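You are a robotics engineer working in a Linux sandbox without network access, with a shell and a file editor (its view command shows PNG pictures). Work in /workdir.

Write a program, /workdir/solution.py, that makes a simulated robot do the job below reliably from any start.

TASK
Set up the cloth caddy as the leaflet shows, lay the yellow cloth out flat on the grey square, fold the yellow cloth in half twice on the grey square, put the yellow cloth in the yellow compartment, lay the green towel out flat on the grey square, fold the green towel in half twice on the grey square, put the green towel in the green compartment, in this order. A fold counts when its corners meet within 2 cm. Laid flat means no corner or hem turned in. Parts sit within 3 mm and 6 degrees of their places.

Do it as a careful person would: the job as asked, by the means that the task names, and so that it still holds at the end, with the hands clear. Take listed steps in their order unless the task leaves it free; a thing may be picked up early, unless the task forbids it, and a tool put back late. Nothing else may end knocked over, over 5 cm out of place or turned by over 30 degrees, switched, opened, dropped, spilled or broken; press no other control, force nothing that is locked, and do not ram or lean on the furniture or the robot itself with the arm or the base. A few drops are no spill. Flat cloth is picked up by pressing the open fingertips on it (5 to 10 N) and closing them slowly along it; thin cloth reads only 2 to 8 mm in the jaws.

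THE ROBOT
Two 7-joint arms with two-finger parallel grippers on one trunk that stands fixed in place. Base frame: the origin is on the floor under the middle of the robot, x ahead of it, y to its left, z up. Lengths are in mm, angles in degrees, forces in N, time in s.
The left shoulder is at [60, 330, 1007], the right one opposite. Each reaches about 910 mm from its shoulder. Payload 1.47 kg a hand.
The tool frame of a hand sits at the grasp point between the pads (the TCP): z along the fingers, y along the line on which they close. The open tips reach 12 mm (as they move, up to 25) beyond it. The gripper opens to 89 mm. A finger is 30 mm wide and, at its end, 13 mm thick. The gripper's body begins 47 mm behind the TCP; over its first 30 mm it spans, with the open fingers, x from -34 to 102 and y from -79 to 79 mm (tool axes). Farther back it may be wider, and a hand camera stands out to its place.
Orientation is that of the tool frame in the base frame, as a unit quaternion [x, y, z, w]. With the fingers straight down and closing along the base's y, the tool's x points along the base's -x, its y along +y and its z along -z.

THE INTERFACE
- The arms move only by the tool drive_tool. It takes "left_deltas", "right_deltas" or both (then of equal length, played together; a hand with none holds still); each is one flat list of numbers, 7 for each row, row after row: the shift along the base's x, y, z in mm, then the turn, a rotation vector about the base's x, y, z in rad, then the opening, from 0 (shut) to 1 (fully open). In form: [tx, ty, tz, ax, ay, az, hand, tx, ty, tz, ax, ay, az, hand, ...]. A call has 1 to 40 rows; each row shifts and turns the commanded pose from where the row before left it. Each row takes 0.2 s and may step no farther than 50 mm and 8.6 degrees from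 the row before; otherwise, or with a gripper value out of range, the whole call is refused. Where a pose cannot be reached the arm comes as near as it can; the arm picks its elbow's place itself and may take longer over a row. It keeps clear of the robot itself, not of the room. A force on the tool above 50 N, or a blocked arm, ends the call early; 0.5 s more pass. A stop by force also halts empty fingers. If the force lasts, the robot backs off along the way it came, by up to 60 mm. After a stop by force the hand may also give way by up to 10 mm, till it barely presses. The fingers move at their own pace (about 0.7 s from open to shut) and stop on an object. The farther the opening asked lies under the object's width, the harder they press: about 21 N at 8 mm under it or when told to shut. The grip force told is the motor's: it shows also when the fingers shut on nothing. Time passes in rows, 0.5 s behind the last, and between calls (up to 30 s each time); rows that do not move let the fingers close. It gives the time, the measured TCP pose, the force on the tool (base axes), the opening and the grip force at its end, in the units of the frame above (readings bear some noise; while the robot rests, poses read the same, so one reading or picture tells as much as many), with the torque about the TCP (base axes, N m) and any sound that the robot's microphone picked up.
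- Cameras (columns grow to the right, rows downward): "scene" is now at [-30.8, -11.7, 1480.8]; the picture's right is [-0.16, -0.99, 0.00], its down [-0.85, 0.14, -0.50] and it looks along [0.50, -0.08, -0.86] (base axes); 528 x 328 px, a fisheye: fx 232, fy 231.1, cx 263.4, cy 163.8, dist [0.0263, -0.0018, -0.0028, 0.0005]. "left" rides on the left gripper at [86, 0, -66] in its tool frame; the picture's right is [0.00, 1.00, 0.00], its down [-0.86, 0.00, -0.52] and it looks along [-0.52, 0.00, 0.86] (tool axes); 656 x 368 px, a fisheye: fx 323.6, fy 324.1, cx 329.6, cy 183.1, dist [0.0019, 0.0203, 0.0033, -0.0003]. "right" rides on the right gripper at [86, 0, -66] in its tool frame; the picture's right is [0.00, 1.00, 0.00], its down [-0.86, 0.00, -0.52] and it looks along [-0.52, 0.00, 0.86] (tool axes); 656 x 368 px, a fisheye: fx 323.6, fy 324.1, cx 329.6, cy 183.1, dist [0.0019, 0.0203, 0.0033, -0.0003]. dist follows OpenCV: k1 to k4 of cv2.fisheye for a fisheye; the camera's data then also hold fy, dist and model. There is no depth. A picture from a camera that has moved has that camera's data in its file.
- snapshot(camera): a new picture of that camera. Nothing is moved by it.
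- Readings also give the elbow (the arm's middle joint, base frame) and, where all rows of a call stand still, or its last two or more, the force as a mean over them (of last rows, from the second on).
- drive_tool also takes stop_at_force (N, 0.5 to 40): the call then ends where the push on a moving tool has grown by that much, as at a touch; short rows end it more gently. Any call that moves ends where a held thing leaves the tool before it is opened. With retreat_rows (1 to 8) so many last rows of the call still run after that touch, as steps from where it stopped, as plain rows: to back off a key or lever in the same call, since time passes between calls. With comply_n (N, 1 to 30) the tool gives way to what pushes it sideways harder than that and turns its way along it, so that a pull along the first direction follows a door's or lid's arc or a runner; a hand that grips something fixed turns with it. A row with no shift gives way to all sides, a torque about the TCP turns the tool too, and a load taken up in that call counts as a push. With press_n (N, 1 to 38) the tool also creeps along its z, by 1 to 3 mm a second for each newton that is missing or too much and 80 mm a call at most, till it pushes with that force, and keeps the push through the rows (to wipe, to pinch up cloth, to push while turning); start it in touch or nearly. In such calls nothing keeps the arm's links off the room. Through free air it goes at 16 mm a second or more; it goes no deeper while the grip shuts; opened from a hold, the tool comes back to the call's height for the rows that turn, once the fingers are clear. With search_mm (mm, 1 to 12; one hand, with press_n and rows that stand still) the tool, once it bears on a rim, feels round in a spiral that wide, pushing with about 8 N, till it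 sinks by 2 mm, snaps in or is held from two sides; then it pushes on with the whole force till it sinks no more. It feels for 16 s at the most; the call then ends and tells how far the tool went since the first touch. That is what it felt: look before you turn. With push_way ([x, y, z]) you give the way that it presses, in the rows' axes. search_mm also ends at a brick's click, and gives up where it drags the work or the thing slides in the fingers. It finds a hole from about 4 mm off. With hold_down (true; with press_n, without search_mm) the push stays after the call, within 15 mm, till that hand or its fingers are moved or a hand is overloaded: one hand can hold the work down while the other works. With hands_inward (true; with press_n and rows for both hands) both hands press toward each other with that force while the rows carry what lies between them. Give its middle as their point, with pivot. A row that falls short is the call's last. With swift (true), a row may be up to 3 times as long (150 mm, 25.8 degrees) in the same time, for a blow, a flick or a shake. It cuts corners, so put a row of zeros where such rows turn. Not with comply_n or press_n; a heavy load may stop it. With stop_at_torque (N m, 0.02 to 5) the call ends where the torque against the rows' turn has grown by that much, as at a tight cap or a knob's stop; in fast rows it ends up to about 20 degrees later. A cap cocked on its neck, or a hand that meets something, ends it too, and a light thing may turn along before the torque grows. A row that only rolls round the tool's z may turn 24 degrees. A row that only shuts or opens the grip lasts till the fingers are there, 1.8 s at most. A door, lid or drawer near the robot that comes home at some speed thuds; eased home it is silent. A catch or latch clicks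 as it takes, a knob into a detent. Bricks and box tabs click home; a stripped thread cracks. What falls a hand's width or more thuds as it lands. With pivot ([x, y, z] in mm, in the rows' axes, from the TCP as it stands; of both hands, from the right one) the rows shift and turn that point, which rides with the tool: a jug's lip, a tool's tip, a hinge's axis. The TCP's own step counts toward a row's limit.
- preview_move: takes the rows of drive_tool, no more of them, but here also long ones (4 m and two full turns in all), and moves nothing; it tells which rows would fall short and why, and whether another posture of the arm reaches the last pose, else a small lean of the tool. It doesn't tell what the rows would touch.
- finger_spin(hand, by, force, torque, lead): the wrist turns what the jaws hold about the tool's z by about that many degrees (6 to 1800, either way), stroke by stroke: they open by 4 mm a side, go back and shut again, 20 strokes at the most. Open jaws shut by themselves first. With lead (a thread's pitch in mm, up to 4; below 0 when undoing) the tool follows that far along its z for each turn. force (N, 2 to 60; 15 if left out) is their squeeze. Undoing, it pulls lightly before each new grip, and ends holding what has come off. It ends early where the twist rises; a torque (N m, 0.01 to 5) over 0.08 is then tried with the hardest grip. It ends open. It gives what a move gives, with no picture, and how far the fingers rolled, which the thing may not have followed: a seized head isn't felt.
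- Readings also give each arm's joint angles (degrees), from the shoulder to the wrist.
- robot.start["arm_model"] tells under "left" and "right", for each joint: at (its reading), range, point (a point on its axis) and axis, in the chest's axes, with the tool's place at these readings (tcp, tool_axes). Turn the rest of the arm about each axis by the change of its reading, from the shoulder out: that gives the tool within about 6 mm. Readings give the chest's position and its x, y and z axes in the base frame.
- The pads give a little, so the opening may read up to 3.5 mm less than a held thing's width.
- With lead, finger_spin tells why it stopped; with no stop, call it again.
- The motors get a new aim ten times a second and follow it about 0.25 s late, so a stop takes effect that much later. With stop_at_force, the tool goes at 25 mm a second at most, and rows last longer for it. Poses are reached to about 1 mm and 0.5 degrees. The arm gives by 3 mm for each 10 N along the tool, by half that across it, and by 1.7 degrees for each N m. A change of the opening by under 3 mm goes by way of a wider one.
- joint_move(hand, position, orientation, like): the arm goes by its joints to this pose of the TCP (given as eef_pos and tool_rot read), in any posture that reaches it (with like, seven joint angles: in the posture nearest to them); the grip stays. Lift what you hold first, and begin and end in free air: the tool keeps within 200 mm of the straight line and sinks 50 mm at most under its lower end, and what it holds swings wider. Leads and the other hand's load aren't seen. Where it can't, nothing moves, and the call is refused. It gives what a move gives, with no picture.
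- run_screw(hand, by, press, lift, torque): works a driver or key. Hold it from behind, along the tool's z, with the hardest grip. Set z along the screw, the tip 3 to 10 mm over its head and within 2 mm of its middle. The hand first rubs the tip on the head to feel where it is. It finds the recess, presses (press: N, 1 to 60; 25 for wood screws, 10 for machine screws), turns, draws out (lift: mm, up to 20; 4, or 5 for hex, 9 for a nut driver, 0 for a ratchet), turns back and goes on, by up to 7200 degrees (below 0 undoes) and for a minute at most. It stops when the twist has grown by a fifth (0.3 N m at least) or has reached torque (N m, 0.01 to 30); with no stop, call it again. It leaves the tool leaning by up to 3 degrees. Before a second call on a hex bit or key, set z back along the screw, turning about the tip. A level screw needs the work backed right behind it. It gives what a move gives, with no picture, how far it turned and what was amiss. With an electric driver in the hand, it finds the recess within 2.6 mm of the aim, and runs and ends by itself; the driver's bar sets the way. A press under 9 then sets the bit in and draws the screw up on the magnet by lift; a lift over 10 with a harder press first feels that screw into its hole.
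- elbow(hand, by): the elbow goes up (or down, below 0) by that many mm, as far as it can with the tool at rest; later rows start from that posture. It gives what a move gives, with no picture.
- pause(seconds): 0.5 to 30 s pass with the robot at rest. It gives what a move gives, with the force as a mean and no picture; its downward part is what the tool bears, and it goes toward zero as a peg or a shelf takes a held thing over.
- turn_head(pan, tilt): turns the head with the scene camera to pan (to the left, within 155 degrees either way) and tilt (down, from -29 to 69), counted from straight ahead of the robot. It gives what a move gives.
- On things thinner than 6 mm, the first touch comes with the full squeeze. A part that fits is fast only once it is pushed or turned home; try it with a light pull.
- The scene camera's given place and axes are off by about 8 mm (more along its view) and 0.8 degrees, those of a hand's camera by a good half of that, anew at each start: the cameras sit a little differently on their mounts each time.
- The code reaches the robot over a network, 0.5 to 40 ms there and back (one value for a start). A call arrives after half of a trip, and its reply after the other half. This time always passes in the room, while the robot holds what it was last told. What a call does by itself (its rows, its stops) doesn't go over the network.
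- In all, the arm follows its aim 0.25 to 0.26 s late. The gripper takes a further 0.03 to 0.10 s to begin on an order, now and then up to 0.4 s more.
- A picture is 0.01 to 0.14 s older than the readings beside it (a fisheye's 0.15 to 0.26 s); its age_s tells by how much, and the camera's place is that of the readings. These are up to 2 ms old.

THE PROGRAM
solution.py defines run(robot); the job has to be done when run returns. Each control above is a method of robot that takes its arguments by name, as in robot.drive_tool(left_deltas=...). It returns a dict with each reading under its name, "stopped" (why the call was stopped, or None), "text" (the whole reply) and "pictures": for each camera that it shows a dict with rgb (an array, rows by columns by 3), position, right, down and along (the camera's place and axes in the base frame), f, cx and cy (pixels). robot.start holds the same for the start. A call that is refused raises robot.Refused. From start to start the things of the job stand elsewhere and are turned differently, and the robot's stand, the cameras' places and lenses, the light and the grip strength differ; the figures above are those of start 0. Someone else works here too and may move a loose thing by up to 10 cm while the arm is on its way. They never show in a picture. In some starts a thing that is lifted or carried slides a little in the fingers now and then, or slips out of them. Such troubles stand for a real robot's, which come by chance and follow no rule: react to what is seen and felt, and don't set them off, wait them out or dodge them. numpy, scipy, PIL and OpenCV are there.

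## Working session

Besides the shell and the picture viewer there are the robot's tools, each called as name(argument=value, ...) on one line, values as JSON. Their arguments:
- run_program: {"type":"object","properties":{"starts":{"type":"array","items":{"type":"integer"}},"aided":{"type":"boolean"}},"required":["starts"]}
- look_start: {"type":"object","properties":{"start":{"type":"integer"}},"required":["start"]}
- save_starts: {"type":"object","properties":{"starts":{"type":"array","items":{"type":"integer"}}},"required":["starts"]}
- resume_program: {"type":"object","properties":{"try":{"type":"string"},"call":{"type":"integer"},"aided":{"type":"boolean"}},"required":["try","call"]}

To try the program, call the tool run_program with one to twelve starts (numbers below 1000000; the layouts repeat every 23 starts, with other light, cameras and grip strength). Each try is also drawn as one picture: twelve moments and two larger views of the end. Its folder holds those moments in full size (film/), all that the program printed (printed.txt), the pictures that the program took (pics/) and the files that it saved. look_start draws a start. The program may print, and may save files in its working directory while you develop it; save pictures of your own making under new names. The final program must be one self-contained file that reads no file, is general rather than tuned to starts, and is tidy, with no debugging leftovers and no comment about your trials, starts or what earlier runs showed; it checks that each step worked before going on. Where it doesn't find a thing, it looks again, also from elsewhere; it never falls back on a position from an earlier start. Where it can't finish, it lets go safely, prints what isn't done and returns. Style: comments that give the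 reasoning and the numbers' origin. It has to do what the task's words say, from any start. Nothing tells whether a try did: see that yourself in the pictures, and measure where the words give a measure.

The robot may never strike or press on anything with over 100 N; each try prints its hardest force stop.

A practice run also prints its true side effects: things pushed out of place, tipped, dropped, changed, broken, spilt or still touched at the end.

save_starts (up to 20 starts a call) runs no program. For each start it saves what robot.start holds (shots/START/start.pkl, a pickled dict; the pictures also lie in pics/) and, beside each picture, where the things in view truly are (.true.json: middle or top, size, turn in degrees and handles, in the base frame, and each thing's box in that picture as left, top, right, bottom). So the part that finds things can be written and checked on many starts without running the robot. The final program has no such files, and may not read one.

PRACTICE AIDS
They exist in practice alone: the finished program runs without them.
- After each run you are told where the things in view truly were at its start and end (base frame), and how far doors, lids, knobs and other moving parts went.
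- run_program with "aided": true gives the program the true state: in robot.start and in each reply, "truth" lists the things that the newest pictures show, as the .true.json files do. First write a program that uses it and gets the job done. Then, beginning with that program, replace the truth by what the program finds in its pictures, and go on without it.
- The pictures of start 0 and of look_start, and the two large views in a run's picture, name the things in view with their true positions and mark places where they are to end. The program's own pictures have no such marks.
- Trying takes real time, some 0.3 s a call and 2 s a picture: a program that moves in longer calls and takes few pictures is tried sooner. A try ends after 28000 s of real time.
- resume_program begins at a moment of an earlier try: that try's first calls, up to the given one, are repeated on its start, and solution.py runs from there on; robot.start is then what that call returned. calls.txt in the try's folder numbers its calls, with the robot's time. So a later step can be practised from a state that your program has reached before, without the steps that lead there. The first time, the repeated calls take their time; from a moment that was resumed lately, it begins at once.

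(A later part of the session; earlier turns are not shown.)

run_program(starts=[0,1,2,3,4,5,6,7,8,9,10,11], aided=true)

```text
start 0: the program ran to its end; ended at 395 s after 218 calls; force stops 0; side effects: none; picture: runs/027_start0/film.png
truly, at the start (base frame, mm): divider middle [739.0, -521.0, 770.0], turned -7.0 degrees; yellow marker peg middle [590.0, -596.0, 761.0], turned 106.0 degrees; green marker peg middle [582.0, -530.0, 761.0], turned 14.0 degrees; yellow cloth middle [539.0, 218.0, 762.0]; grey square top [605.0, -5.0, 740.0], turned -90.0 degrees; yellow compartment top [526.0, -300.0, 744.0], turned -90.0 degrees; green towel middle [786.0, 354.0, 759.0]; green compartment top [714.0, -300.0, 744.0], turned -90.0 degrees; marker holder middle [525.0, -480.0, 749.0], turned -90.0 degrees
truly, at the end (base frame, mm): divider middle [739.0, -521.0, 770.0], turned -7.0 degrees; yellow marker peg middle [590.0, -596.0, 761.0], turned 106.0 degrees; green marker peg middle [582.0, -530.0, 761.0], turned 14.0 degrees; yellow cloth middle [516.0, -262.0, 765.0]; grey square top [605.0, -5.0, 740.0], turned -90.0 degrees; yellow compartment top [525.0, -304.0, 744.0], turned -89.0 degrees; green towel middle [713.0, -294.0, 758.0]; green compartment top [713.0, -301.0, 744.0], turned -89.0 degrees; cloth caddy middle [619.0, -315.0, 762.0], turned -89.0 degrees; marker holder middle [525.0, -480.0, 749.0], turned -90.0 degrees; slotted rest middle [739.0, -521.0, 748.0], turned -7.0 degrees; leaflet middle [937.0, -44.0, 873.0], turned -87.0 degrees

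start 1: the program ran to its end; ended at 646 s after 353 calls; force stops 0; side effects: none; picture: runs/027_start1/film.png
truly, at the start (base frame, mm): divider middle [724.0, -602.0, 770.0], turned -1.0 degrees; yellow marker peg middle [625.0, -657.0, 761.0], turned -112.0 degrees; green marker peg middle [431.0, -628.0, 761.0], turned -150.0 degrees; yellow cloth middle [537.0, 207.0, 757.0]; grey square top [605.0, -105.0, 740.0], turned -90.0 degrees; yellow compartment top [526.0, -400.0, 744.0], turned -90.0 degrees; green towel middle [773.0, 208.0, 758.0]; green compartment top [714.0, -400.0, 744.0], turned -90.0 degrees; marker holder middle [525.0, -580.0, 749.0], turned -90.0 degrees
truly, at the end (base frame, mm): divider middle [724.0, -602.0, 770.0], turned -1.0 degrees; yellow marker peg middle [625.0, -657.0, 761.0], turned -112.0 degrees; green marker peg middle [431.0, -628.0, 761.0], turned -150.0 degrees; yellow cloth middle [523.0, -401.0, 752.0]; grey square top [605.0, -105.0, 740.0], turned -90.0 degrees; yellow compartment top [526.0, -400.0, 744.0], turned -90.0 degrees; green towel middle [707.0, -393.0, 758.0]; green compartment top [714.0, -400.0, 744.0], turned -90.0 degrees; cloth caddy middle [620.0, -413.0, 762.0], turned -90.0 degrees; slotted rest middle [724.0, -602.0, 748.0], turned -1.0 degrees; marker holder middle [525.0, -580.0, 749.0], turned -90.0 degrees; leaflet middle [941.0, -176.0, 873.0], turned -91.0 degrees

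start 2: the program ran to its end; ended at 466 s after 266 calls; force stops 0; side effects: none; picture: runs/027_start2/film.png
truly, at the start (base frame, mm): divider middle [714.0, -561.0, 770.0], turned 34.0 degrees; yellow marker peg middle [417.0, -567.0, 761.0], turned -145.0 degrees; green marker peg middle [548.0, -619.0, 751.0], turned -39.0 degrees; yellow cloth middle [536.0, 214.0, 755.0]; grey square top [605.0, -55.0, 740.0], turned -90.0 degrees; yellow compartment top [526.0, -350.0, 744.0], turned -90.0 degrees; green towel middle [789.0, 264.0, 757.0]; green compartment top [714.0, -350.0, 744.0], turned -90.0 degrees; cloth caddy middle [620.0, -363.0, 762.0], turned -90.0 degrees
truly, at the end (base frame, mm): divider middle [714.0, -561.0, 770.0], turned 34.0 degrees; yellow marker peg middle [417.0, -567.0, 761.0], turned -145.0 degrees; green marker peg middle [548.0, -619.0, 751.0], turned -39.0 degrees; yellow cloth middle [521.0, -344.0, 755.0]; grey square top [605.0, -55.0, 740.0], turned -90.0 degrees; yellow compartment top [526.0, -350.0, 744.0], turned -90.0 degrees; green towel middle [713.0, -342.0, 756.0]; green compartment top [714.0, -350.0, 744.0], turned -90.0 degrees; cloth caddy middle [620.0, -363.0, 762.0], turned -90.0 degrees; slotted rest middle [714.0, -561.0, 748.0], turned 34.0 degrees; marker holder middle [568.0, -562.0, 749.0], turned -123.0 degrees; leaflet middle [931.0, -230.0, 873.0], turned -93.0 degrees

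start 3: the program ran to its end; ended at 371 s after 203 calls; force stops 0; side effects: none; picture: runs/027_start3/film.png
truly, at the start (base frame, mm): divider middle [739.0, -569.0, 770.0], turned -24.0 degrees; yellow marker peg middle [510.0, -583.0, 761.0], turned -26.0 degrees; green marker peg middle [438.0, -555.0, 761.0], turned 67.0 degrees; yellow cloth middle [514.0, 287.0, 757.0]; grey square top [605.0, -55.0, 740.0], turned -90.0 degrees; yellow compartment top [526.0, -350.0, 744.0], turned -90.0 degrees; green towel middle [769.0, 258.0, 758.0]; green compartment top [714.0, -350.0, 744.0], turned -90.0 degrees; marker holder middle [525.0, -530.0, 749.0], turned -90.0 degrees
truly, at the end (base frame, mm): divider middle [739.0, -569.0, 770.0], turned -24.0 degrees; yellow marker peg middle [510.0, -583.0, 761.0], turned -26.0 degrees; green marker peg middle [438.0, -555.0, 761.0], turned 67.0 degrees; yellow cloth middle [528.0, -332.0, 752.0]; grey square top [605.0, -55.0, 740.0], turned -90.0 degrees; yellow compartment top [526.0, -350.0, 744.0], turned -90.0 degrees; green towel middle [714.0, -343.0, 756.0]; green compartment top [714.0, -350.0, 744.0], turned -90.0 degrees; cloth caddy middle [620.0, -363.0, 762.0], turned -90.0 degrees; slotted rest middle [739.0, -569.0, 748.0], turned -24.0 degrees; marker holder middle [525.0, -530.0, 749.0], turned -90.0 degrees; leaflet middle [948.0, -74.0, 873.0], turned -93.0 degrees

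start 4: the program crashed; ended at 376 s after 208 calls; force stops 0; side effects: cc towel on the floor; picture: runs/027_start4/film.png
truly, at the start (base frame, mm): divider middle [729.0, -552.0, 770.0], turned -1.0 degrees; yellow marker peg middle [555.0, -589.0, 761.0], turned -112.0 degrees; green marker peg middle [453.0, -551.0, 761.0], turned 149.0 degrees; yellow cloth middle [547.0, 284.0, 758.0]; grey square top [605.0, -55.0, 740.0], turned -90.0 degrees; yellow compartment top [526.0, -350.0, 744.0], turned -90.0 degrees; green towel middle [781.0, 273.0, 759.0]; green compartment top [714.0, -350.0, 744.0], turned -90.0 degrees; marker holder middle [525.0, -530.0, 749.0], turned -90.0 degrees
truly, at the end (base frame, mm): divider middle [729.0, -552.0, 770.0], turned -1.0 degrees; yellow marker peg middle [555.0, -589.0, 761.0], turned -112.0 degrees; green marker peg middle [453.0, -551.0, 761.0], turned 149.0 degrees; yellow cloth middle [523.0, -345.0, 750.0]; grey square top [605.0, -55.0, 740.0], turned -90.0 degrees; yellow compartment top [526.0, -350.0, 744.0], turned -90.0 degrees; green towel middle [342.0, -396.0, 12.0]; green compartment top [714.0, -350.0, 744.0], turned -90.0 degrees; marker holder middle [525.0, -530.0, 749.0], turned -90.0 degrees; cloth caddy middle [620.0, -363.0, 762.0], turned -90.0 degrees; slotted rest middle [729.0, -552.0, 748.0], turned -1.0 degrees
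Traceback (most recent call last):
  File "solution.py", line 1564, in run
    cloth.tag = 'fold2'; shape = cloth.look(4); cloth.neat(shape, 4); cloth.peek(shape, 'corner')
                                 ~~~~~~~~~~^^^
  File "solution.py", line 1064, in look
    raise Failed(f'the {self.colour} cloth was not found on the table')
<run_path>.Failed: the green cloth was not found on the table

start 5: the program ran to its end; ended at 443 s after 253 calls; force stops 0; side effects: none; picture: runs/027_start5/film.png
truly, at the start (base frame, mm): divider middle [776.0, -426.0, 770.0], turned -3.0 degrees; yellow marker peg middle [614.0, -488.0, 751.0], turned -170.0 degrees; green marker peg middle [729.0, -565.0, 761.0], turned 67.0 degrees; yellow cloth middle [552.0, 352.0, 759.0]; grey square top [605.0, 45.0, 740.0], turned -90.0 degrees; yellow compartment top [526.0, -250.0, 744.0], turned -90.0 degrees; green towel middle [785.0, 368.0, 760.0]; green compartment top [714.0, -250.0, 744.0], turned -90.0 degrees; marker holder middle [575.0, -426.0, 749.0], turned -75.0 degrees
truly, at the end (base frame, mm): divider middle [776.0, -426.0, 770.0], turned -3.0 degrees; yellow marker peg middle [614.0, -488.0, 751.0], turned -170.0 degrees; green marker peg middle [729.0, -565.0, 761.0], turned 67.0 degrees; yellow cloth middle [531.0, -245.0, 750.0]; grey square top [605.0, 45.0, 740.0], turned -90.0 degrees; yellow compartment top [521.0, -267.0, 744.0], turned -87.0 degrees; green towel middle [714.0, -236.0, 759.0]; green compartment top [709.0, -259.0, 744.0], turned -87.0 degrees; cloth caddy middle [616.0, -276.0, 762.0], turned -87.0 degrees; marker holder middle [575.0, -426.0, 749.0], turned -75.0 degrees; slotted rest middle [776.0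, -426.0, 748.0], turned -3.0 degrees; leaflet middle [930.0, -32.0, 873.0], turned -88.0 degrees

start 6: the program ran to its end; ended at 547 s after 300 calls; force stops 0; side effects: none; picture: runs/027_start6/film.png
truly, at the start (base frame, mm): divider middle [684.0, -604.0, 770.0], turned 28.0 degrees; yellow marker peg middle [536.0, -552.0, 751.0], turned 172.0 degrees; green marker peg middle [498.0, -684.0, 761.0], turned 165.0 degrees; yellow cloth middle [538.0, 152.0, 756.0]; grey square top [605.0, -105.0, 740.0], turned -90.0 degrees; yellow compartment top [526.0, -400.0, 744.0], turned -90.0 degrees; green towel middle [792.0, 206.0, 758.0]; green compartment top [714.0, -400.0, 744.0], turned -90.0 degrees; marker holder middle [502.0, -590.0, 749.0], turned -103.0 degrees
truly, at the end (base frame, mm): divider middle [684.0, -604.0, 770.0], turned 28.0 degrees; green marker peg middle [498.0, -684.0, 761.0], turned 165.0 degrees; yellow cloth middle [532.0, -388.0, 752.0]; grey square top [605.0, -105.0, 740.0], turned -90.0 degrees; yellow compartment top [526.0, -400.0, 744.0], turned -90.0 degrees; green towel middle [713.0, -397.0, 756.0]; green compartment top [714.0, -400.0, 744.0], turned -90.0 degrees; cloth caddy middle [620.0, -413.0, 762.0], turned -90.0 degrees; slotted rest middle [684.0, -604.0, 748.0], turned 28.0 degrees; marker holder middle [502.0, -590.0, 749.0], turned -103.0 degrees; leaflet middle [952.0, -258.0, 873.0], turned -94.0 degrees

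start 7: the program ran to its end; ended at 495 s after 273 calls; force stops 0; side effects: none; picture: runs/027_start7/film.png
truly, at the start (base frame, mm): divider middle [679.0, -523.0, 770.0], turned -1.0 degrees; yellow marker peg middle [655.0, -598.0, 761.0], turned -159.0 degrees; green marker peg middle [485.0, -611.0, 751.0], turned 4.0 degrees; yellow cloth middle [553.0, 172.0, 758.0]; grey square top [605.0, -55.0, 740.0], turned -90.0 degrees; yellow compartment top [526.0, -350.0, 744.0], turned -90.0 degrees; green towel middle [770.0, 283.0, 758.0]; green compartment top [714.0, -350.0, 744.0], turned -90.0 degrees; cloth caddy middle [620.0, -363.0, 762.0], turned -90.0 degrees; marker holder middle [480.0, -546.0, 749.0], turned -86.0 degrees
truly, at the end (base frame, mm): divider middle [679.0, -523.0, 770.0], turned -1.0 degrees; yellow marker peg middle [655.0, -598.0, 761.0], turned -159.0 degrees; green marker peg middle [485.0, -611.0, 751.0], turned 4.0 degrees; yellow cloth middle [527.0, -351.0, 750.0]; grey square top [605.0, -55.0, 740.0], turned -90.0 degrees; yellow compartment top [526.0, -350.0, 744.0], turned -90.0 degrees; green towel middle [714.0, -342.0, 756.0]; green compartment top [714.0, -350.0, 744.0], turned -90.0 degrees; cloth caddy middle [620.0, -363.0, 762.0], turned -90.0 degrees; slotted rest middle [679.0, -523.0, 748.0], turned -1.0 degrees; marker holder middle [480.0, -546.0, 749.0], turned -86.0 degrees; leaflet middle [950.0, -119.0, 873.0], turned -93.0 degrees

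start 8: the program ran to its end; ended at 537 s after 286 calls; force stops 0; side effects: none; picture: runs/027_start8/film.png
truly, at the start (base frame, mm): divider middle [676.0, -542.0, 770.0], turned -35.0 degrees; yellow marker peg middle [492.0, -607.0, 761.0], turned 112.0 degrees; green marker peg middle [433.0, -541.0, 761.0], turned -164.0 degrees; yellow cloth middle [534.0, 263.0, 756.0]; grey square top [605.0, -55.0, 740.0], turned -90.0 degrees; yellow compartment top [526.0, -350.0, 744.0], turned -90.0 degrees; green towel middle [775.0, 284.0, 759.0]; green compartment top [714.0, -350.0, 744.0], turned -90.0 degrees; cloth caddy middle [620.0, -363.0, 762.0], turned -90.0 degrees
truly, at the end (base frame, mm): divider middle [676.0, -542.0, 770.0], turned -35.0 degrees; yellow marker peg middle [492.0, -607.0, 761.0], turned 112.0 degrees; green marker peg middle [433.0, -541.0, 761.0], turned -164.0 degrees; yellow cloth middle [530.0, -345.0, 752.0]; grey square top [605.0, -55.0, 740.0], turned -90.0 degrees; yellow compartment top [526.0, -350.0, 744.0], turned -90.0 degrees; green towel middle [714.0, -346.0, 756.0]; green compartment top [714.0, -350.0, 744.0], turned -90.0 degrees; cloth caddy middle [620.0, -363.0, 762.0], turned -90.0 degrees; slotted rest middle [676.0, -542.0, 748.0], turned -35.0 degrees; marker holder middle [525.0, -530.0, 749.0], turned -90.0 degrees; leaflet middle [935.0, -159.0, 873.0], turned -91.0 degrees

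start 9: the program ran to its end; ended at 411 s after 231 calls; force stops 0; side effects: none; picture: runs/027_start9/film.png
truly, at the start (base frame, mm): divider middle [689.0, -580.0, 770.0], turned -16.0 degrees; yellow marker peg middle [627.0, -502.0, 761.0], turned 3.0 degrees; green marker peg middle [596.0, -656.0, 761.0], turned 7.0 degrees; yellow cloth middle [510.0, 189.0, 757.0]; grey square top [605.0, -55.0, 740.0], turned -90.0 degrees; yellow compartment top [526.0, -350.0, 744.0], turned -90.0 degrees; green towel middle [804.0, 281.0, 759.0]; green compartment top [714.0, -350.0, 744.0], turned -90.0 degrees; cloth caddy middle [620.0, -363.0, 762.0], turned -90.0 degrees
truly, at the end (base frame, mm): divider middle [689.0, -580.0, 770.0], turned -16.0 degrees; yellow marker peg middle [627.0, -502.0, 761.0], turned 3.0 degrees; green marker peg middle [596.0, -656.0, 761.0], turned 7.0 degrees; yellow cloth middle [529.0, -340.0, 749.0]; grey square top [605.0, -55.0, 740.0], turned -90.0 degrees; yellow compartment top [526.0, -351.0, 744.0], turned -90.0 degrees; green towel middle [718.0, -341.0, 760.0]; green compartment top [714.0, -351.0, 744.0], turned -90.0 degrees; cloth caddy middle [620.0, -364.0, 762.0], turned -90.0 degrees; marker holder middle [525.0, -530.0, 749.0], turned -90.0 degrees; slotted rest middle [689.0, -580.0, 748.0], turned -16.0 degrees; leaflet middle [929.0, -129.0, 873.0], turned -88.0 degrees

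start 10: the program crashed; ended at 375 s after 212 calls; force stops 0; side effects: none; picture: runs/027_start10/film.png
truly, at the start (base frame, mm): divider middle [727.0, -517.0, 770.0], turned 10.0 degrees; yellow marker peg middle [438.0, -609.0, 761.0], turned 63.0 degrees; green marker peg middle [572.0, -627.0, 761.0], turned 49.0 degrees; yellow cloth middle [558.0, 264.0, 755.0]; grey square top [605.0, -55.0, 740.0], turned -90.0 degrees; yellow compartment top [526.0, -350.0, 744.0], turned -90.0 degrees; green towel middle [789.0, 248.0, 757.0]; green compartment top [714.0, -350.0, 744.0], turned -90.0 degrees; marker holder middle [525.0, -530.0, 749.0], turned -90.0 degrees
truly, at the end (base frame, mm): divider middle [727.0, -517.0, 770.0], turned 10.0 degrees; yellow marker peg middle [438.0, -609.0, 761.0], turned 63.0 degrees; green marker peg middle [572.0, -627.0, 761.0], turned 49.0 degrees; yellow cloth middle [520.0, -318.0, 757.0]; grey square top [605.0, -55.0, 740.0], turned -90.0 degrees; yellow compartment top [526.0, -350.0, 744.0], turned -90.0 degrees; green towel middle [438.0, -294.0, 771.0]; green compartment top [714.0, -350.0, 744.0], turned -90.0 degrees; cloth caddy middle [620.0, -363.0, 762.0], turned -90.0 degrees; marker holder middle [525.0, -530.0, 749.0], turned -90.0 degrees
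Traceback (most recent call last):
  File "solution.py", line 1564, in run
    cloth.tag = 'fold2'; shape = cloth.look(4); cloth.neat(shape, 4); cloth.peek(shape, 'corner')
                                 ~~~~~~~~~~^^^
  File "solution.py", line 1064, in look
    raise Failed(f'the {self.colour} cloth was not found on the table')
<run_path>.Failed: the green cloth was not found on the table

start 11: the program ran to its end; ended at 520 s after 276 calls; force stops 0; side effects: none; picture: runs/027_start11/film.png
truly, at the start (base frame, mm): divider middle [693.0, -579.0, 770.0], turned 14.0 degrees; yellow marker peg middle [484.0, -670.0, 761.0], turned -122.0 degrees; green marker peg middle [580.0, -684.0, 761.0], turned -147.0 degrees; yellow cloth middle [537.0, 225.0, 757.0]; grey square top [605.0, -105.0, 740.0], turned -90.0 degrees; yellow compartment top [526.0, -400.0, 744.0], turned -90.0 degrees; green towel middle [754.0, 216.0, 758.0]; green compartment top [714.0, -400.0, 744.0], turned -90.0 degrees; cloth caddy middle [620.0, -413.0, 762.0], turned -90.0 degrees; marker holder middle [525.0, -580.0, 749.0], turned -90.0 degrees; slotted rest middle [693.0, -579.0, 748.0], turned 14.0 degrees; leaflet middle [937.0, -185.0, 873.0], turned -86.0 degrees
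truly, at the end (base frame, mm): divider middle [693.0, -579.0, 770.0], turned 14.0 degrees; yellow marker peg middle [484.0, -670.0, 761.0], turned -122.0 degrees; green marker peg middle [580.0, -684.0, 761.0], turned -147.0 degrees; yellow cloth middle [529.0, -391.0, 751.0]; grey square top [605.0, -105.0, 740.0], turned -90.0 degrees; yellow compartment top [526.0, -400.0, 744.0], turned -90.0 degrees; green towel middle [718.0, -390.0, 756.0]; green compartment top [714.0, -400.0, 744.0], turned -90.0 degrees; cloth caddy middle [620.0, -413.0, 762.0], turned -90.0 degrees; slotted rest middle [693.0, -579.0, 748.0], turned 14.0 degrees; marker holder middle [525.0, -580.0, 749.0], turned -90.0 degrees; leaflet middle [937.0, -185.0, 873.0], turned -86.0 degrees
```

```bash
cd /workdir; ls; ls src dev; wc -l src/*.py; cat dev/lg.sh dev/mk.sh
```

```text
__pycache__
dev
pics
runs
shots
solution.py
src
start0
dev:
args.txt
base.py
cal.py
cl.py
cl2.py
cl3.py
cl4.py
cl5.py
e1.py
e10.py
e11.py
e2.py
e3.py
e4.py
e5.py
e6.py
e7.py
e8.py
e9.py
kin.py
lg.sh
lib.py
m.png
m2.py
m3.py
m4.py
m_a.png
mk.sh
mock.py
mont.py
o
p4_v26.py
p5_mid.py
scenes0.png
scenes1.png
summ.py
t.png
t1.py
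t10.py
t11.py
t12.py
t13.py
t2.png
t2.py
t3.py
t4.py
t5.py
t6.py
t7.py
t8.py
t9.py
tc.py
v1.py
v2.py
v3.py
v4.py
v5.py
vis.py
xs.py

src:
m_caddy.py
m_cloth.py
m_ins.py
m_servo.py
p1_motion.py
p2_vision.py
p3_caddy.py
p4_cloth.py
p5_fold.py
x_stow.py
   14 src/m_caddy.py
   18 src/m_cloth.py
   42 src/m_ins.py
   24 src/m_servo.py
  292 src/p1_motion.py
  185 src/p2_vision.py
  397 src/p3_caddy.py
  496 src/p4_cloth.py
  176 src/p5_fold.py
   55 src/x_stow.py
 1699 total
#!/bin/bash
# lg.sh run starts... : fold lines of the logs, compact
r=$1; shift
for k in "$@"; do echo "== $k"; awk '/FLAT/{p=1} p{print} /STOWED|failed/{p=0}' /workdir/runs/${r}_start$k/log.txt | grep -v -e untwist -e ^caddy | sed -E 's/look [0-9]+([a-z0-9]+) t [0-9.]+ cover [0-9.]+/\1/; s/centre \[[^]]*\]//; s/sides \[[^]]*\]//; s/ z \[[^]]*\] \[[^]]*\] f \[[^]]*\]//; s/ open \[[^]]*\]//; s/left right //; s/shot [0-9]+//; s/(SHORT [0-9]+ [a-z]+).*/\1/; s/oblong \[[^]]*\]//; s/seams [0-9]+//; s/sunk [-0-9.]+//; s/pinch [45][46] \[[^]]*\]//; s/; the commanded.*//; s/hang [0-9. ]+$//' | tr '\n' ' ' | sed 's/FLAT/\n /g; s/  */ /g' | grep -v '^ *$'; echo; done | grep -v '^$'
#!/bin/bash
cat "$@" > /workdir/solution.py
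python3 -m pyflakes /workdir/solution.py 2>/dev/null || python3 -c "import ast;ast.parse(open('/workdir/solution.py').read())"
```

```bash
cd /workdir/src; cat p1_motion.py p5_fold.py
```

```text
"""Sets up the cloth caddy, then flattens, folds twice and stows the yellow cloth and the green towel.

Lengths are in mm, angles in degrees, forces in N. Places are in the base frame, except that heights
are counted from the table top. "Near" and "far" are along x, as the robot sees them.
"""
from dataclasses import dataclass
from itertools import permutations

import cv2
import numpy as np
from scipy import ndimage as ndi
from scipy.optimize import least_squares
from scipy.spatial.transform import Rotation as Rot
import pickle  #D
LOG = open('log.txt', 'a')  #D
def log(*a): print(*[np.round(x, 1).tolist() if isinstance(x, np.ndarray) else round(float(x), 2) if isinstance(x, (float, np.floating)) else x for x in a], file=LOG, flush=True)  #D

L, R = 'left', 'right'
BOTH = (L, R)
SIDE = {L: 1, R: -1}
OTHER = {L: R, R: L}

# From the robot's description.
SHOULDER = {L: (60, 330), R: (60, -330)}
FULL_OPENING = 89
TIP = 24.4                  # the shut fingertips reach this far beyond the TCP, pressed lightly
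CAMERA = (86, 0, -66)       # the hand camera's place in the tool frame
CAMERA_LEAN = 29            # with the tool leaning so, the camera looks about straight down
# From its joint axes: the wrist lies this far behind the TCP, and at table height it can be
# this far from the shoulder with a little to spare.
WRIST, WRIST_REACH = 290, 706
DESK_HEIGHT = 740           # a standard desk; only the first guess, the survey feels the real height


class Failed(Exception):
    """A step could not be done, even after trying again."""


# ---------------------------------------------------------------- geometry

def vec(*numbers):
    return np.array(numbers, float)


UP = vec(0, 0, 1)


def norm(v):
    return np.linalg.norm(v, axis=-1)


def unit(v):
    return v / (norm(v) + 1e-12)


def at(p, z):
    """The point above p at height z."""
    return vec(p[0], p[1], z)


def heading(angle):
    return vec(np.cos(np.radians(angle)), np.sin(np.radians(angle)))


def bearing(v):
    return float(np.degrees(np.arctan2(v[1], v[0])))


def wrap(angle, period=360):
    return (angle + period / 2) % period - period / 2


def cross(a, b):
    return a[..., 0] * b[..., 1] - a[..., 1] * b[..., 0]


def azimuth(hand, p):
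    return bearing(p[:2] - SHOULDER[hand])


def radius(hand, p):
    return float(norm(p[:2] - SHOULDER[hand]))


def attitude(yaw, lean=0.0, way=0.0):
    """A hand's attitude as three numbers that can be added and interpolated.

    The fingers point down and close across the bearing yaw, toward which the camera looks; then
    they are swung out by lean toward the bearing way. The yaw is never wrapped, since the wrist's
    stop must not be crossed: it lies where the camera looks straight away from the shoulder.
    """
    return np.r_[yaw, lean * heading(way)]


def easy_yaw(hand, p, yaw, period=360):
    """The equal of yaw that keeps the wrist nearest the middle of its range at p."""
    middle = 180 + azimuth(hand, p)
    return middle + wrap(yaw - middle, period)


def rotation(a):
    return (Rot.from_rotvec(np.radians([a[2], -a[1], 0])) * Rot.from_euler('z', a[0], degrees=True)
            * Rot.from_quat([0, 1, 0, 0]))


def attitude_of(rot, near_yaw):
    fingers = rot.apply(UP)
    a = attitude(0, np.degrees(np.arccos(np.clip(-fingers[2], -1, 1))), bearing(fingers))
    a[0] = near_yaw + wrap(-bearing((rotation(a).inv() * rot).apply([1, 0, 0])) - near_yaw)
    return a


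def tips_at(p, a):
    """The pose (TCP, attitude) that puts the end of the fingers at p."""
    return p - TIP * rotation(a).apply(UP), a


def camera_over(p, height, yaw=180, more_lean=0):
    """The pose (TCP, attitude) from which the hand camera looks down on p."""
    a = attitude(yaw, CAMERA_LEAN + more_lean, yaw + 180)
    return at(p, height) - rotation(a).apply(CAMERA), a


def swung(pose, pivot, axis, angle):
    """The pose (TCP, attitude) turned by angle about an axis through pivot."""
    turn = Rot.from_rotvec(np.radians(angle) * axis)
    return pivot + turn.apply(pose[0] - pivot), attitude_of(turn * rotation(pose[1]), pose[1][0])


def lean_to_reach(hand, p, way):
    """The least lean toward way that brings the wrist within reach for fingers at p."""
    for lean in range(0, 33, 2):
        if radius(hand, p[:2] - WRIST * np.sin(np.radians(lean)) * heading(way)) < WRIST_REACH:
            return lean
    return 90


# A waiting hand hangs in front of its shoulder, clear of the table and of the other arm.
PARK = {L: (vec(430, 400, 260), attitude(190)), R: (vec(430, -400, 260), attitude(170))}


# ---------------------------------------------------------------- motion

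class Arms:
    """Turns waypoints into rows for drive_tool and keeps each hand's aim: p, a and jaw (in mm)."""

    def __init__(self, robot):
        self.robot, self.last = robot, robot.start
        self.level = DESK_HEIGHT
        self.mount = {camera: np.zeros(6) for camera in (L, R, 'scene')}
        self.p, self.a, self.jaw = {}, {}, {}
        self.calls = self.shots = 0  #D
        for hand in BOTH:
            # The last joint tells how far the wrist is wound up.
            wound = SIDE[hand] * self.last[hand + '_joint angles'][6]
            self.a[hand] = attitude(180 + azimuth(hand, self.place(hand)) + wound)
            self.jaw[hand] = FULL_OPENING
            self.sync(hand)

    def place(self, hand):
        return np.array(self.last[hand + '_eef_pos']) - self.level * UP

    def turned(self, hand):
        return Rot.from_quat(self.last[hand + '_tool_rot'])

    def opening(self, hand):
        return self.last[hand + '_opening']

    def holds(self, hand):
        """Empty jaws read 0; the thinnest thing here, one layer of cloth, reads 2."""
        return self.jaw[hand] == 0 and self.opening(hand) > 0.8

    def sync(self, hand):
        self.p[hand] = self.place(hand)
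        self.a[hand] = attitude_of(self.turned(hand), self.a[hand][0])

    def view(self, camera):
        reply = self.robot.snapshot(camera=camera)
        self.calls += 1; self.shots += 1; self.truth = {t['name']: t for t in reply.get('truth', [])}  #D
        pickle.dump(dict(pic=reply['pictures'][camera], level=self.level, mount=self.mount[camera], truth=self.truth, last={k: v for k, v in self.last.items() if k not in ('pictures', 'truth')}), open(f'snap_{self.shots:03d}_{camera}.pkl', 'wb'))  #D
        return View(reply['pictures'][camera], self.level, self.mount[camera])

    def rows(self, rows, expect=True, **options):
        """Plays {hand: rows}. True if they ran to their end and the hands arrived."""
        for first in range(0, len(next(iter(rows.values()))), 40):
            deltas = {hand + '_deltas': np.ravel(rows[hand][first:first + 40]).astype(float).tolist() for hand in rows}
            self.last = self.robot.drive_tool(**deltas, **options)
            self.calls += 1  #D
            if 'sound' in self.last['text'].lower() or 'heard' in self.last['text'].lower(): log('   SOUND', [l for l in self.last['text'].split('\n') if 'sound' in l.lower() or 'heard' in l.lower()])  #D
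            if self.last['stopped']:
                if 'as much as was asked' not in self.last['stopped']: log('   STOP', self.calls, self.last['stopped'])  #D
                break
        arrived = not self.last['stopped']
        for hand in rows:
            off = np.degrees((self.turned(hand) * rotation(self.a[hand]).inv()).magnitude())
            short = norm(self.place(hand) - self.p[hand]) > 12 or off > 3
            if expect and short and not self.last['stopped'] and 'press_n' not in options: log('   SHORT', self.calls, hand, self.p[hand], self.a[hand], self.place(hand), off, self.last[hand + '_joint angles'])  #D
            if short or self.last['stopped'] or 'press_n' in options:
                self.sync(hand)
            arrived &= not short
        return arrived

    def path(self, waypoints, step=48, turn=8.3, wait=0, **options):
        """Goes through waypoints {hand: (p, a, jaw)}; what is None or left out stays as it is.

        step and turn are the most for one row, just under drive_tool's limits; wait adds still rows.
        """
        hands = [hand for hand in BOTH if any(hand in w for w in waypoints)]
        rows = {hand: [] for hand in hands}
        for w in waypoints:
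            goal = {}
            for hand in hands:
                given = (*w.get(hand, ()), None, None, None)
                now = (self.p[hand], self.a[hand], self.jaw[hand])
                goal[hand] = [old if new is None else new for old, new in zip(now, given)]
            n = max(1, *(int(np.ceil(norm(goal[hand][0] - self.p[hand]) / step - 1e-6)) for hand in hands))
            while True:
                turns = {}
                for hand in hands:
                    stages = [rotation(a) for a in np.linspace(self.a[hand], goal[hand][1], n + 1)]
                    turns[hand] = [(b * a.inv()).as_rotvec() for a, b in zip(stages, stages[1:])]
                most = np.degrees(norm(np.array(list(turns.values()))).max())
                if most <= turn:
                    break
                n = max(n + 1, int(n * most / turn))
            for hand in hands:
                p, a, jaw = goal[hand]
                rows[hand] += [[*(p - self.p[hand]) / n, *t, jaw / FULL_OPENING] for t in turns[hand]]
                self.p[hand], self.a[hand], self.jaw[hand] = p, a, jaw
        for hand in hands:
            rows[hand] += [[0] * 6 + [self.jaw[hand] / FULL_OPENING]] * wait
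        return self.rows(rows, **options)

    def move(self, hand, p=None, a=None, jaw=None, **options):
        return self.path([{hand: (p, a, jaw)}], **options)

    def rise(self, hands, by, **options):
        return self.path([{hand: (self.p[hand] + by * UP,) for hand in hands}], **options)

    def lift_off(self, hands, by, force):
        """Rises from a push. The outstretched arm gives by up to 0.9 mm a newton, so its aim is read anew."""
        self.path([{hand: (self.p[hand] + (by + 0.9 * force) * UP,) for hand in hands}], wait=1, expect=False)
        for hand in hands:
            self.sync(hand)

    def grip(self, hands, jaw):
        self.path([{hand: (None, None, jaw) for hand in hands}])

    def settle(self, hand, p, a, jaw=None):
        """Goes to a pose and takes out what the arm missed it by, down to its steps of about 1 mm."""
        arrived = self.move(hand, p, a, jaw, wait=2)
        for _ in range(3):
            if not arrived or norm(self.place(hand) - p) < 1:
                break
            self.sync(hand)
            arrived = self.move(hand, p, a, wait=1)
        return arrived

    def press(self, hand, force, rows=4, **options):
        still = [0] * 6 + [self.jaw[hand] / FULL_OPENING]
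        self.rows({hand: [still] * rows}, press_n=force, push_way=[0, 0, -1], **options)

    def feel(self, hand, p, a, force):
        """Presses the shut fingertips on what should be at p and returns the height found."""
        self.path([{hand: (*tips_at(p + 50 * UP, a), 0)}, {hand: tips_at(p + 20 * UP, a)}], wait=1)
        self.move(hand, *tips_at(p - 7 * UP, a), step=2.5, stop_at_force=3)
        if self.last['stopped']:
            self.press(hand, force)
        height = (self.place(hand) + TIP * self.turned(hand).apply(UP))[2]
        log('   feel', p, height, self.last[hand + '_ft_force'])  #D
        self.lift_off([hand], 30, force)
        return height

    def look(self, hand, p, height, yaw=180, more_lean=0):
        """A hand's picture of p from above; the still rows outlast the picture's lag of 0.26 s."""
        jaw = 0 if self.holds(hand) else FULL_OPENING
        self.path([{hand: (*camera_over(p, height, yaw, more_lean), jaw), OTHER[hand]: PARK[OTHER[hand]]}], wait=3)
        return self.view(hand)

    def untwist(self, hand):
        """Long turns can leave the elbow swung aside, where the arm soon runs out of reach."""
        joints = self.last[hand + '_joint angles']
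        if abs(joints[2]) > 50 or abs(joints[4]) > 75:
            plain = [azimuth(hand, self.p[hand]), 10, 0, 100, 0, 60, 0]
            try:
                self.last = self.robot.joint_move(hand=hand, position=(self.p[hand] + self.level * UP).tolist(),
                                                  orientation=rotation(self.a[hand]).as_quat().tolist(), like=plain)
            except self.robot.Refused:
                log('   untwist refused', hand, joints)  #D
                return
            self.calls += 1; log('   untwist', hand, joints, self.last[hand + '_joint angles'])  #D
            self.sync(hand)

    # -- folding: both hands lift the cloth by the ends of the crease, and lay it down as it hangs

    def lay_folded(self, pose):
        """pose(by, z, down) holds the crease by that much before its place. The hems land first, swung outward."""
        arms, half = self.arms, CLOTH / 2
        if not (arms.path([pose(half + 72, half + 42, 0)], step=35, wait=3) and arms.holds(L) and arms.holds(R)):
            return False
        log('  hang', arms.opening(L), arms.opening(R))  #D
        swing = ((half + 52, half + 22, 0), (half - 15, half - 28, 0.2), (70, 65, 0.6), (35, 45, 1), (12, 39, 1), (0, 38, 1))
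        if not arms.path([pose(*point) for point in swing], step=140, turn=20, swift=True, wait=1):
            return False
        # Drawn back half open, the upper fingers stroke the gathered ridge down flat.
        arms.grip(BOTH, 27)
        return arms.path([pose(-38, 42, 1), pose(-52, 110, 1)], step=20)

    def fold_once(self, shape):
        """The strip is laid at a slant, so that each hand can get at one of its long edges."""
        arms, quad = self.arms, shape.quad
        along = unit(quad[0] + quad[3] - quad[1] - quad[2])
        places = {hand: shape.edge(quad.mean(0), SIDE[hand] * along) - 18 * SIDE[hand] * along for hand in BOTH}
        a = attitude(bearing(along))
        arms.path([{hand: self.hover(places[hand], a, self.jaw) for hand in BOTH}])
        if not self.pinch({hand: (places[hand], a) for hand in BOTH}, self.jaw):
            return False

        def both(middle, z, width, turn=0, lean=0):
            return {hand: (at(middle + SIDE[hand] * heading(90 + turn) * width / 2, z), attitude(90 + turn, lean, turn)) for hand in BOTH}

        middle, width = (places[L] + places[R]) / 2, norm(places[L] - places[R])
        if not arms.path([both(middle, CLOTH / 2 + 48, width - 3)], step=30):
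            return False
        width = self.pulled_taut(both(middle, CLOTH / 2 + 48, width + 20)) - 4
        self.place = self.square + (-17, np.clip(-self.square[1] / 3, -15, 10))
        crease = self.place - (CLOTH / 4 - 12) * heading(SLANT)
        return self.lay_folded(lambda by, z, down: both(crease + by * heading(SLANT), z, width, SLANT, 35))

    def scoop(self, edge, way, jaw, step, balance=True):
        """The right hand takes all layers by the edge that faces the bearing way; step is their height.

        The inner finger holds them down while the outer one, on the table, pushes the edge up against it.
        """
        arms, inward = self.arms, at(-heading(way), 0)
        yaw, hinge = easy_yaw(R, edge, way + 90, 180), np.cross(inward, UP)

        def pose(width, up):
            # Tilted so that both fingers bear; their middles are 13 farther apart than their pads.
            inner = at(edge, step + up) + (jaw - 4) * inward
            level = tips_at(inner - width / 2 * inward, attitude(yaw))
            return {R: (*swung(level, inner, hinge, np.degrees(step / (max(width, 26) + 13))), width)}

        arms.path([{**pose(jaw, 80), L: PARK[L]}, pose(jaw, step + 12)])
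        arms.path([pose(jaw, -12)], stop_at_force=3)
        for _ in range(4):
            arms.press(R, 9, 3)
            force = np.array(arms.last['right_ft_force'])
            off = (arms.last['right_wrist_torque'] + np.cross(TIP / 1000 * UP, force)) @ hinge / max(force[2], 3) * 1000 / (jaw / 2 + 6)
            sunk = arms.p[R][2] - pose(jaw, 0)[R][0][2]
            log('   bears', step, 'off', off, 'sunk', sunk, force)  #D
            if abs(off) < 0.5 or not balance:
                break
            step += 1.3 * np.clip(off, -1, 1)
            arms.path([pose(jaw, sunk + 1)], press_n=9, push_way=[0, 0, -1])
        sunk = arms.p[R][2] - pose(jaw, 0)[R][0][2]
        closing = [pose(width, sunk) for width in np.linspace(jaw, 4 * self.thick, 7)[1:]]
        arms.path(closing + [{R: (None, None, 0)}], wait=1, press_n=9, push_way=[0, 0, -1])
        o = arms.opening(R); self.shot('scoop')  #D
        arms.lift_off([R], 6, 9)
        log('  scoop', jaw, 'open', o, arms.opening(R))  #D
        return arms.holds(R)

    def shot(self, tag, hand=R):  #D
        cv2.imwrite(f'peek{self.arms.shots:03d}{tag}.png', self.arms.view(hand).rgb[..., ::-1])  #D

    def fold_again(self, shape, jaw=46, release=0, extra=0):
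        """Carries the strip's far end over to its near end, on an arc about the crease."""
        arms = self.arms
        (start, back), (goal, way) = shape.side(SLANT - 90), shape.side(SLANT + 90)
        if not self.scoop(start, back, jaw, 1.3 * self.thick):
            return False
        first, last = start - (jaw - 4) * heading(back), goal - (jaw - 4 - extra) * heading(way)
        yaw, lean = easy_yaw(R, start, back + 90, 180), (35, 45, 20)[release]
        low = 4 + 2 * self.thick + 14 * np.sin(np.radians(lean))

        def pose(angle):
            cos, sin = heading(angle)
            part = (1 - cos) / 2
            a = attitude(yaw + part * wrap(way - back - 180), lean * min(1, angle / 135), way + 180)
            return {R: tips_at(at(first + part * (last - first), low + 0.38 * norm(last - first) * sin), a)}

        self.place = goal - CLOTH / 4 * heading(way)
        if not arms.path([pose(angle) for angle in range(15, 91, 15)], step=20, wait=2):
            return False
        self.shot('arc'); self.shot('arcscene', 'scene')  #D
        if not arms.path([pose(angle) for angle in range(105, 181, 15)], step=20, wait=2):
            return False
        log('  over', arms.opening(R)); self.shot('over')  #D
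        cos, sin = heading(lean)
        out, p, held = at(heading(way), 0), arms.p[R], arms.opening(R)
        width = (40, 20, 50)[release]
        across = (1, 1, -1)[release] * -cos * out + sin * UP
        arms.path([{R: (p + (w - held) / 2 * across, None, w)} for w in np.linspace(held, width, 4)[1:]], wait=3)
        self.shot('open')  #D
        away = (sin * out + cos * UP, out + 0.15 * UP, UP + 0.3 * out)[release]
        arms.path([{R: (arms.p[R] + 50 * away,)}, {R: (arms.p[R] + 50 * away + 60 * UP,)}], step=12)
        return True

    def neat(self, shape, layers):
        """Whether the outline is that of a cloth folded to so many layers, with its corners together.

        Corners that are 20 apart make it 10 too large, as one half grows by what the other loses.
        """
        _, length, width, _ = oblong(shape.outline)
        excess = vec(length - CLOTH * 2 / layers, width - CLOTH / 2) - 2 * self.thick
        full = shape.cover * CLOTH ** 2 / (length * width)
        log('  neat', excess, full)  #D
        return self.on_square(shape) and full > 0.87 and np.all((excess > -16) & (excess < (10 if layers == 2 else 4, 4)))

    # -- carrying the folded pack

    def take_pack(self, shape, jaw, step, balance):
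        """Lifts the pack by the middle of its spine, till it hangs. Returns the length that hangs, or None."""
        arms, (spine, way) = self.arms, shape.side(SLANT - 90)
        if not self.scoop(spine, way, jaw, step, balance):
            return None
        length, a = CLOTH / 2 - 12 - jaw / 2, attitude(way + 270, 12, way + 180)
        peel = [{R: tips_at(at(spine - (jaw - 4 + by) * heading(way), z), a)} for by, z in ((20, 55), (60, length + 30), (60, length + 80))]
        return length if arms.path(peel, step=20) and arms.holds(R) else None

    def draw_in(self, centre, way, length, floor):
        """Draws the hanging pack from the bearing way over the wall to centre, so it is never pushed and can't buckle."""
        arms = self.arms
        a = attitude(way + 90, 12, way)

        def pose(by, z):
            return {R: tips_at(at(centre + by * heading(way), z), a)}

        path = [pose(150, length + 25), pose(INNER - 0.35 * length, WALL + 0.6 * length), pose(INNER - 0.8 * length, WALL + 0.1 * length),
                pose(CLOTH / 4 - length, floor + 3 * self.thick + 8)]
        if not (arms.path([pose(150, length + 80)], step=30, wait=2) and arms.path(path, step=20, wait=1) and arms.holds(R)):
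            return False
        log('  laid', arms.opening(R))  #D
        arms.grip([R], arms.opening(R) + 16)
        arms.rise([R], 90, step=20)
        return True

    def stowed(self):
        """Seen from above the compartment, all of the colour in it has to stay within its rim."""
        centre = self.caddy.compartment(self.colour)
        view, grid = self.arms.look(R, centre, 280), Grid(centre, 140)
        cv2.imwrite(f'peek{self.arms.shots:03d}stowed.png', view.rgb[..., ::-1])  #D
        for blob in grid.blobs(view.plan(view.colourness(self.colour), grid, WALL) > 0.5, 5000):
            spread = (grid.points[blob] - centre) @ np.c_[heading(self.caddy.turn), heading(self.caddy.turn + 90)]
            log('  stowed', spread.min(0), spread.max(0))  #D
            if norm(spread.mean(0)) < 60:
                return np.abs(spread).max() < INNER - 3
        return False

    def stow(self, shape, *how):
        length = self.take_pack(shape, *how)
        return length and self.draw_in(self.caddy.compartment(self.colour), self.caddy.turn + 90, length, FLOOR) and self.stowed()

    def peek(self, shape, tag):  #D
        arms = self.arms; w = 285; a = attitude(w, 18, w); c = shape.outline[np.argmax(shape.outline @ heading(95))]  #D
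        arms.path([{L: (at(c - 85 * heading(w), 180) - rotation(a).apply(CAMERA), a, FULL_OPENING), R: PARK[R]}, {L: (at(c - 85 * heading(w), 100) - rotation(a).apply(CAMERA), a)}], wait=3)  #D
        self.shot(tag, L); arms.rise([L], 100)  #D

    def unfold(self, shape):
        """Pulls a bad pack open by its top layer, in the middle: a pinch through its stacked corners would tangle them."""
        arms = self.arms
        arms.path([{R: PARK[R]}])
        p = shape.centre + 22 * unit(shape.quad[0] - shape.centre)
        if self.pinch({L: (p, attitude(easy_yaw(L, p, 135, 180)))}, self.jaw, 5, 4):
            self.trail(L, 200)
        else:
            self.let_go([L])
```

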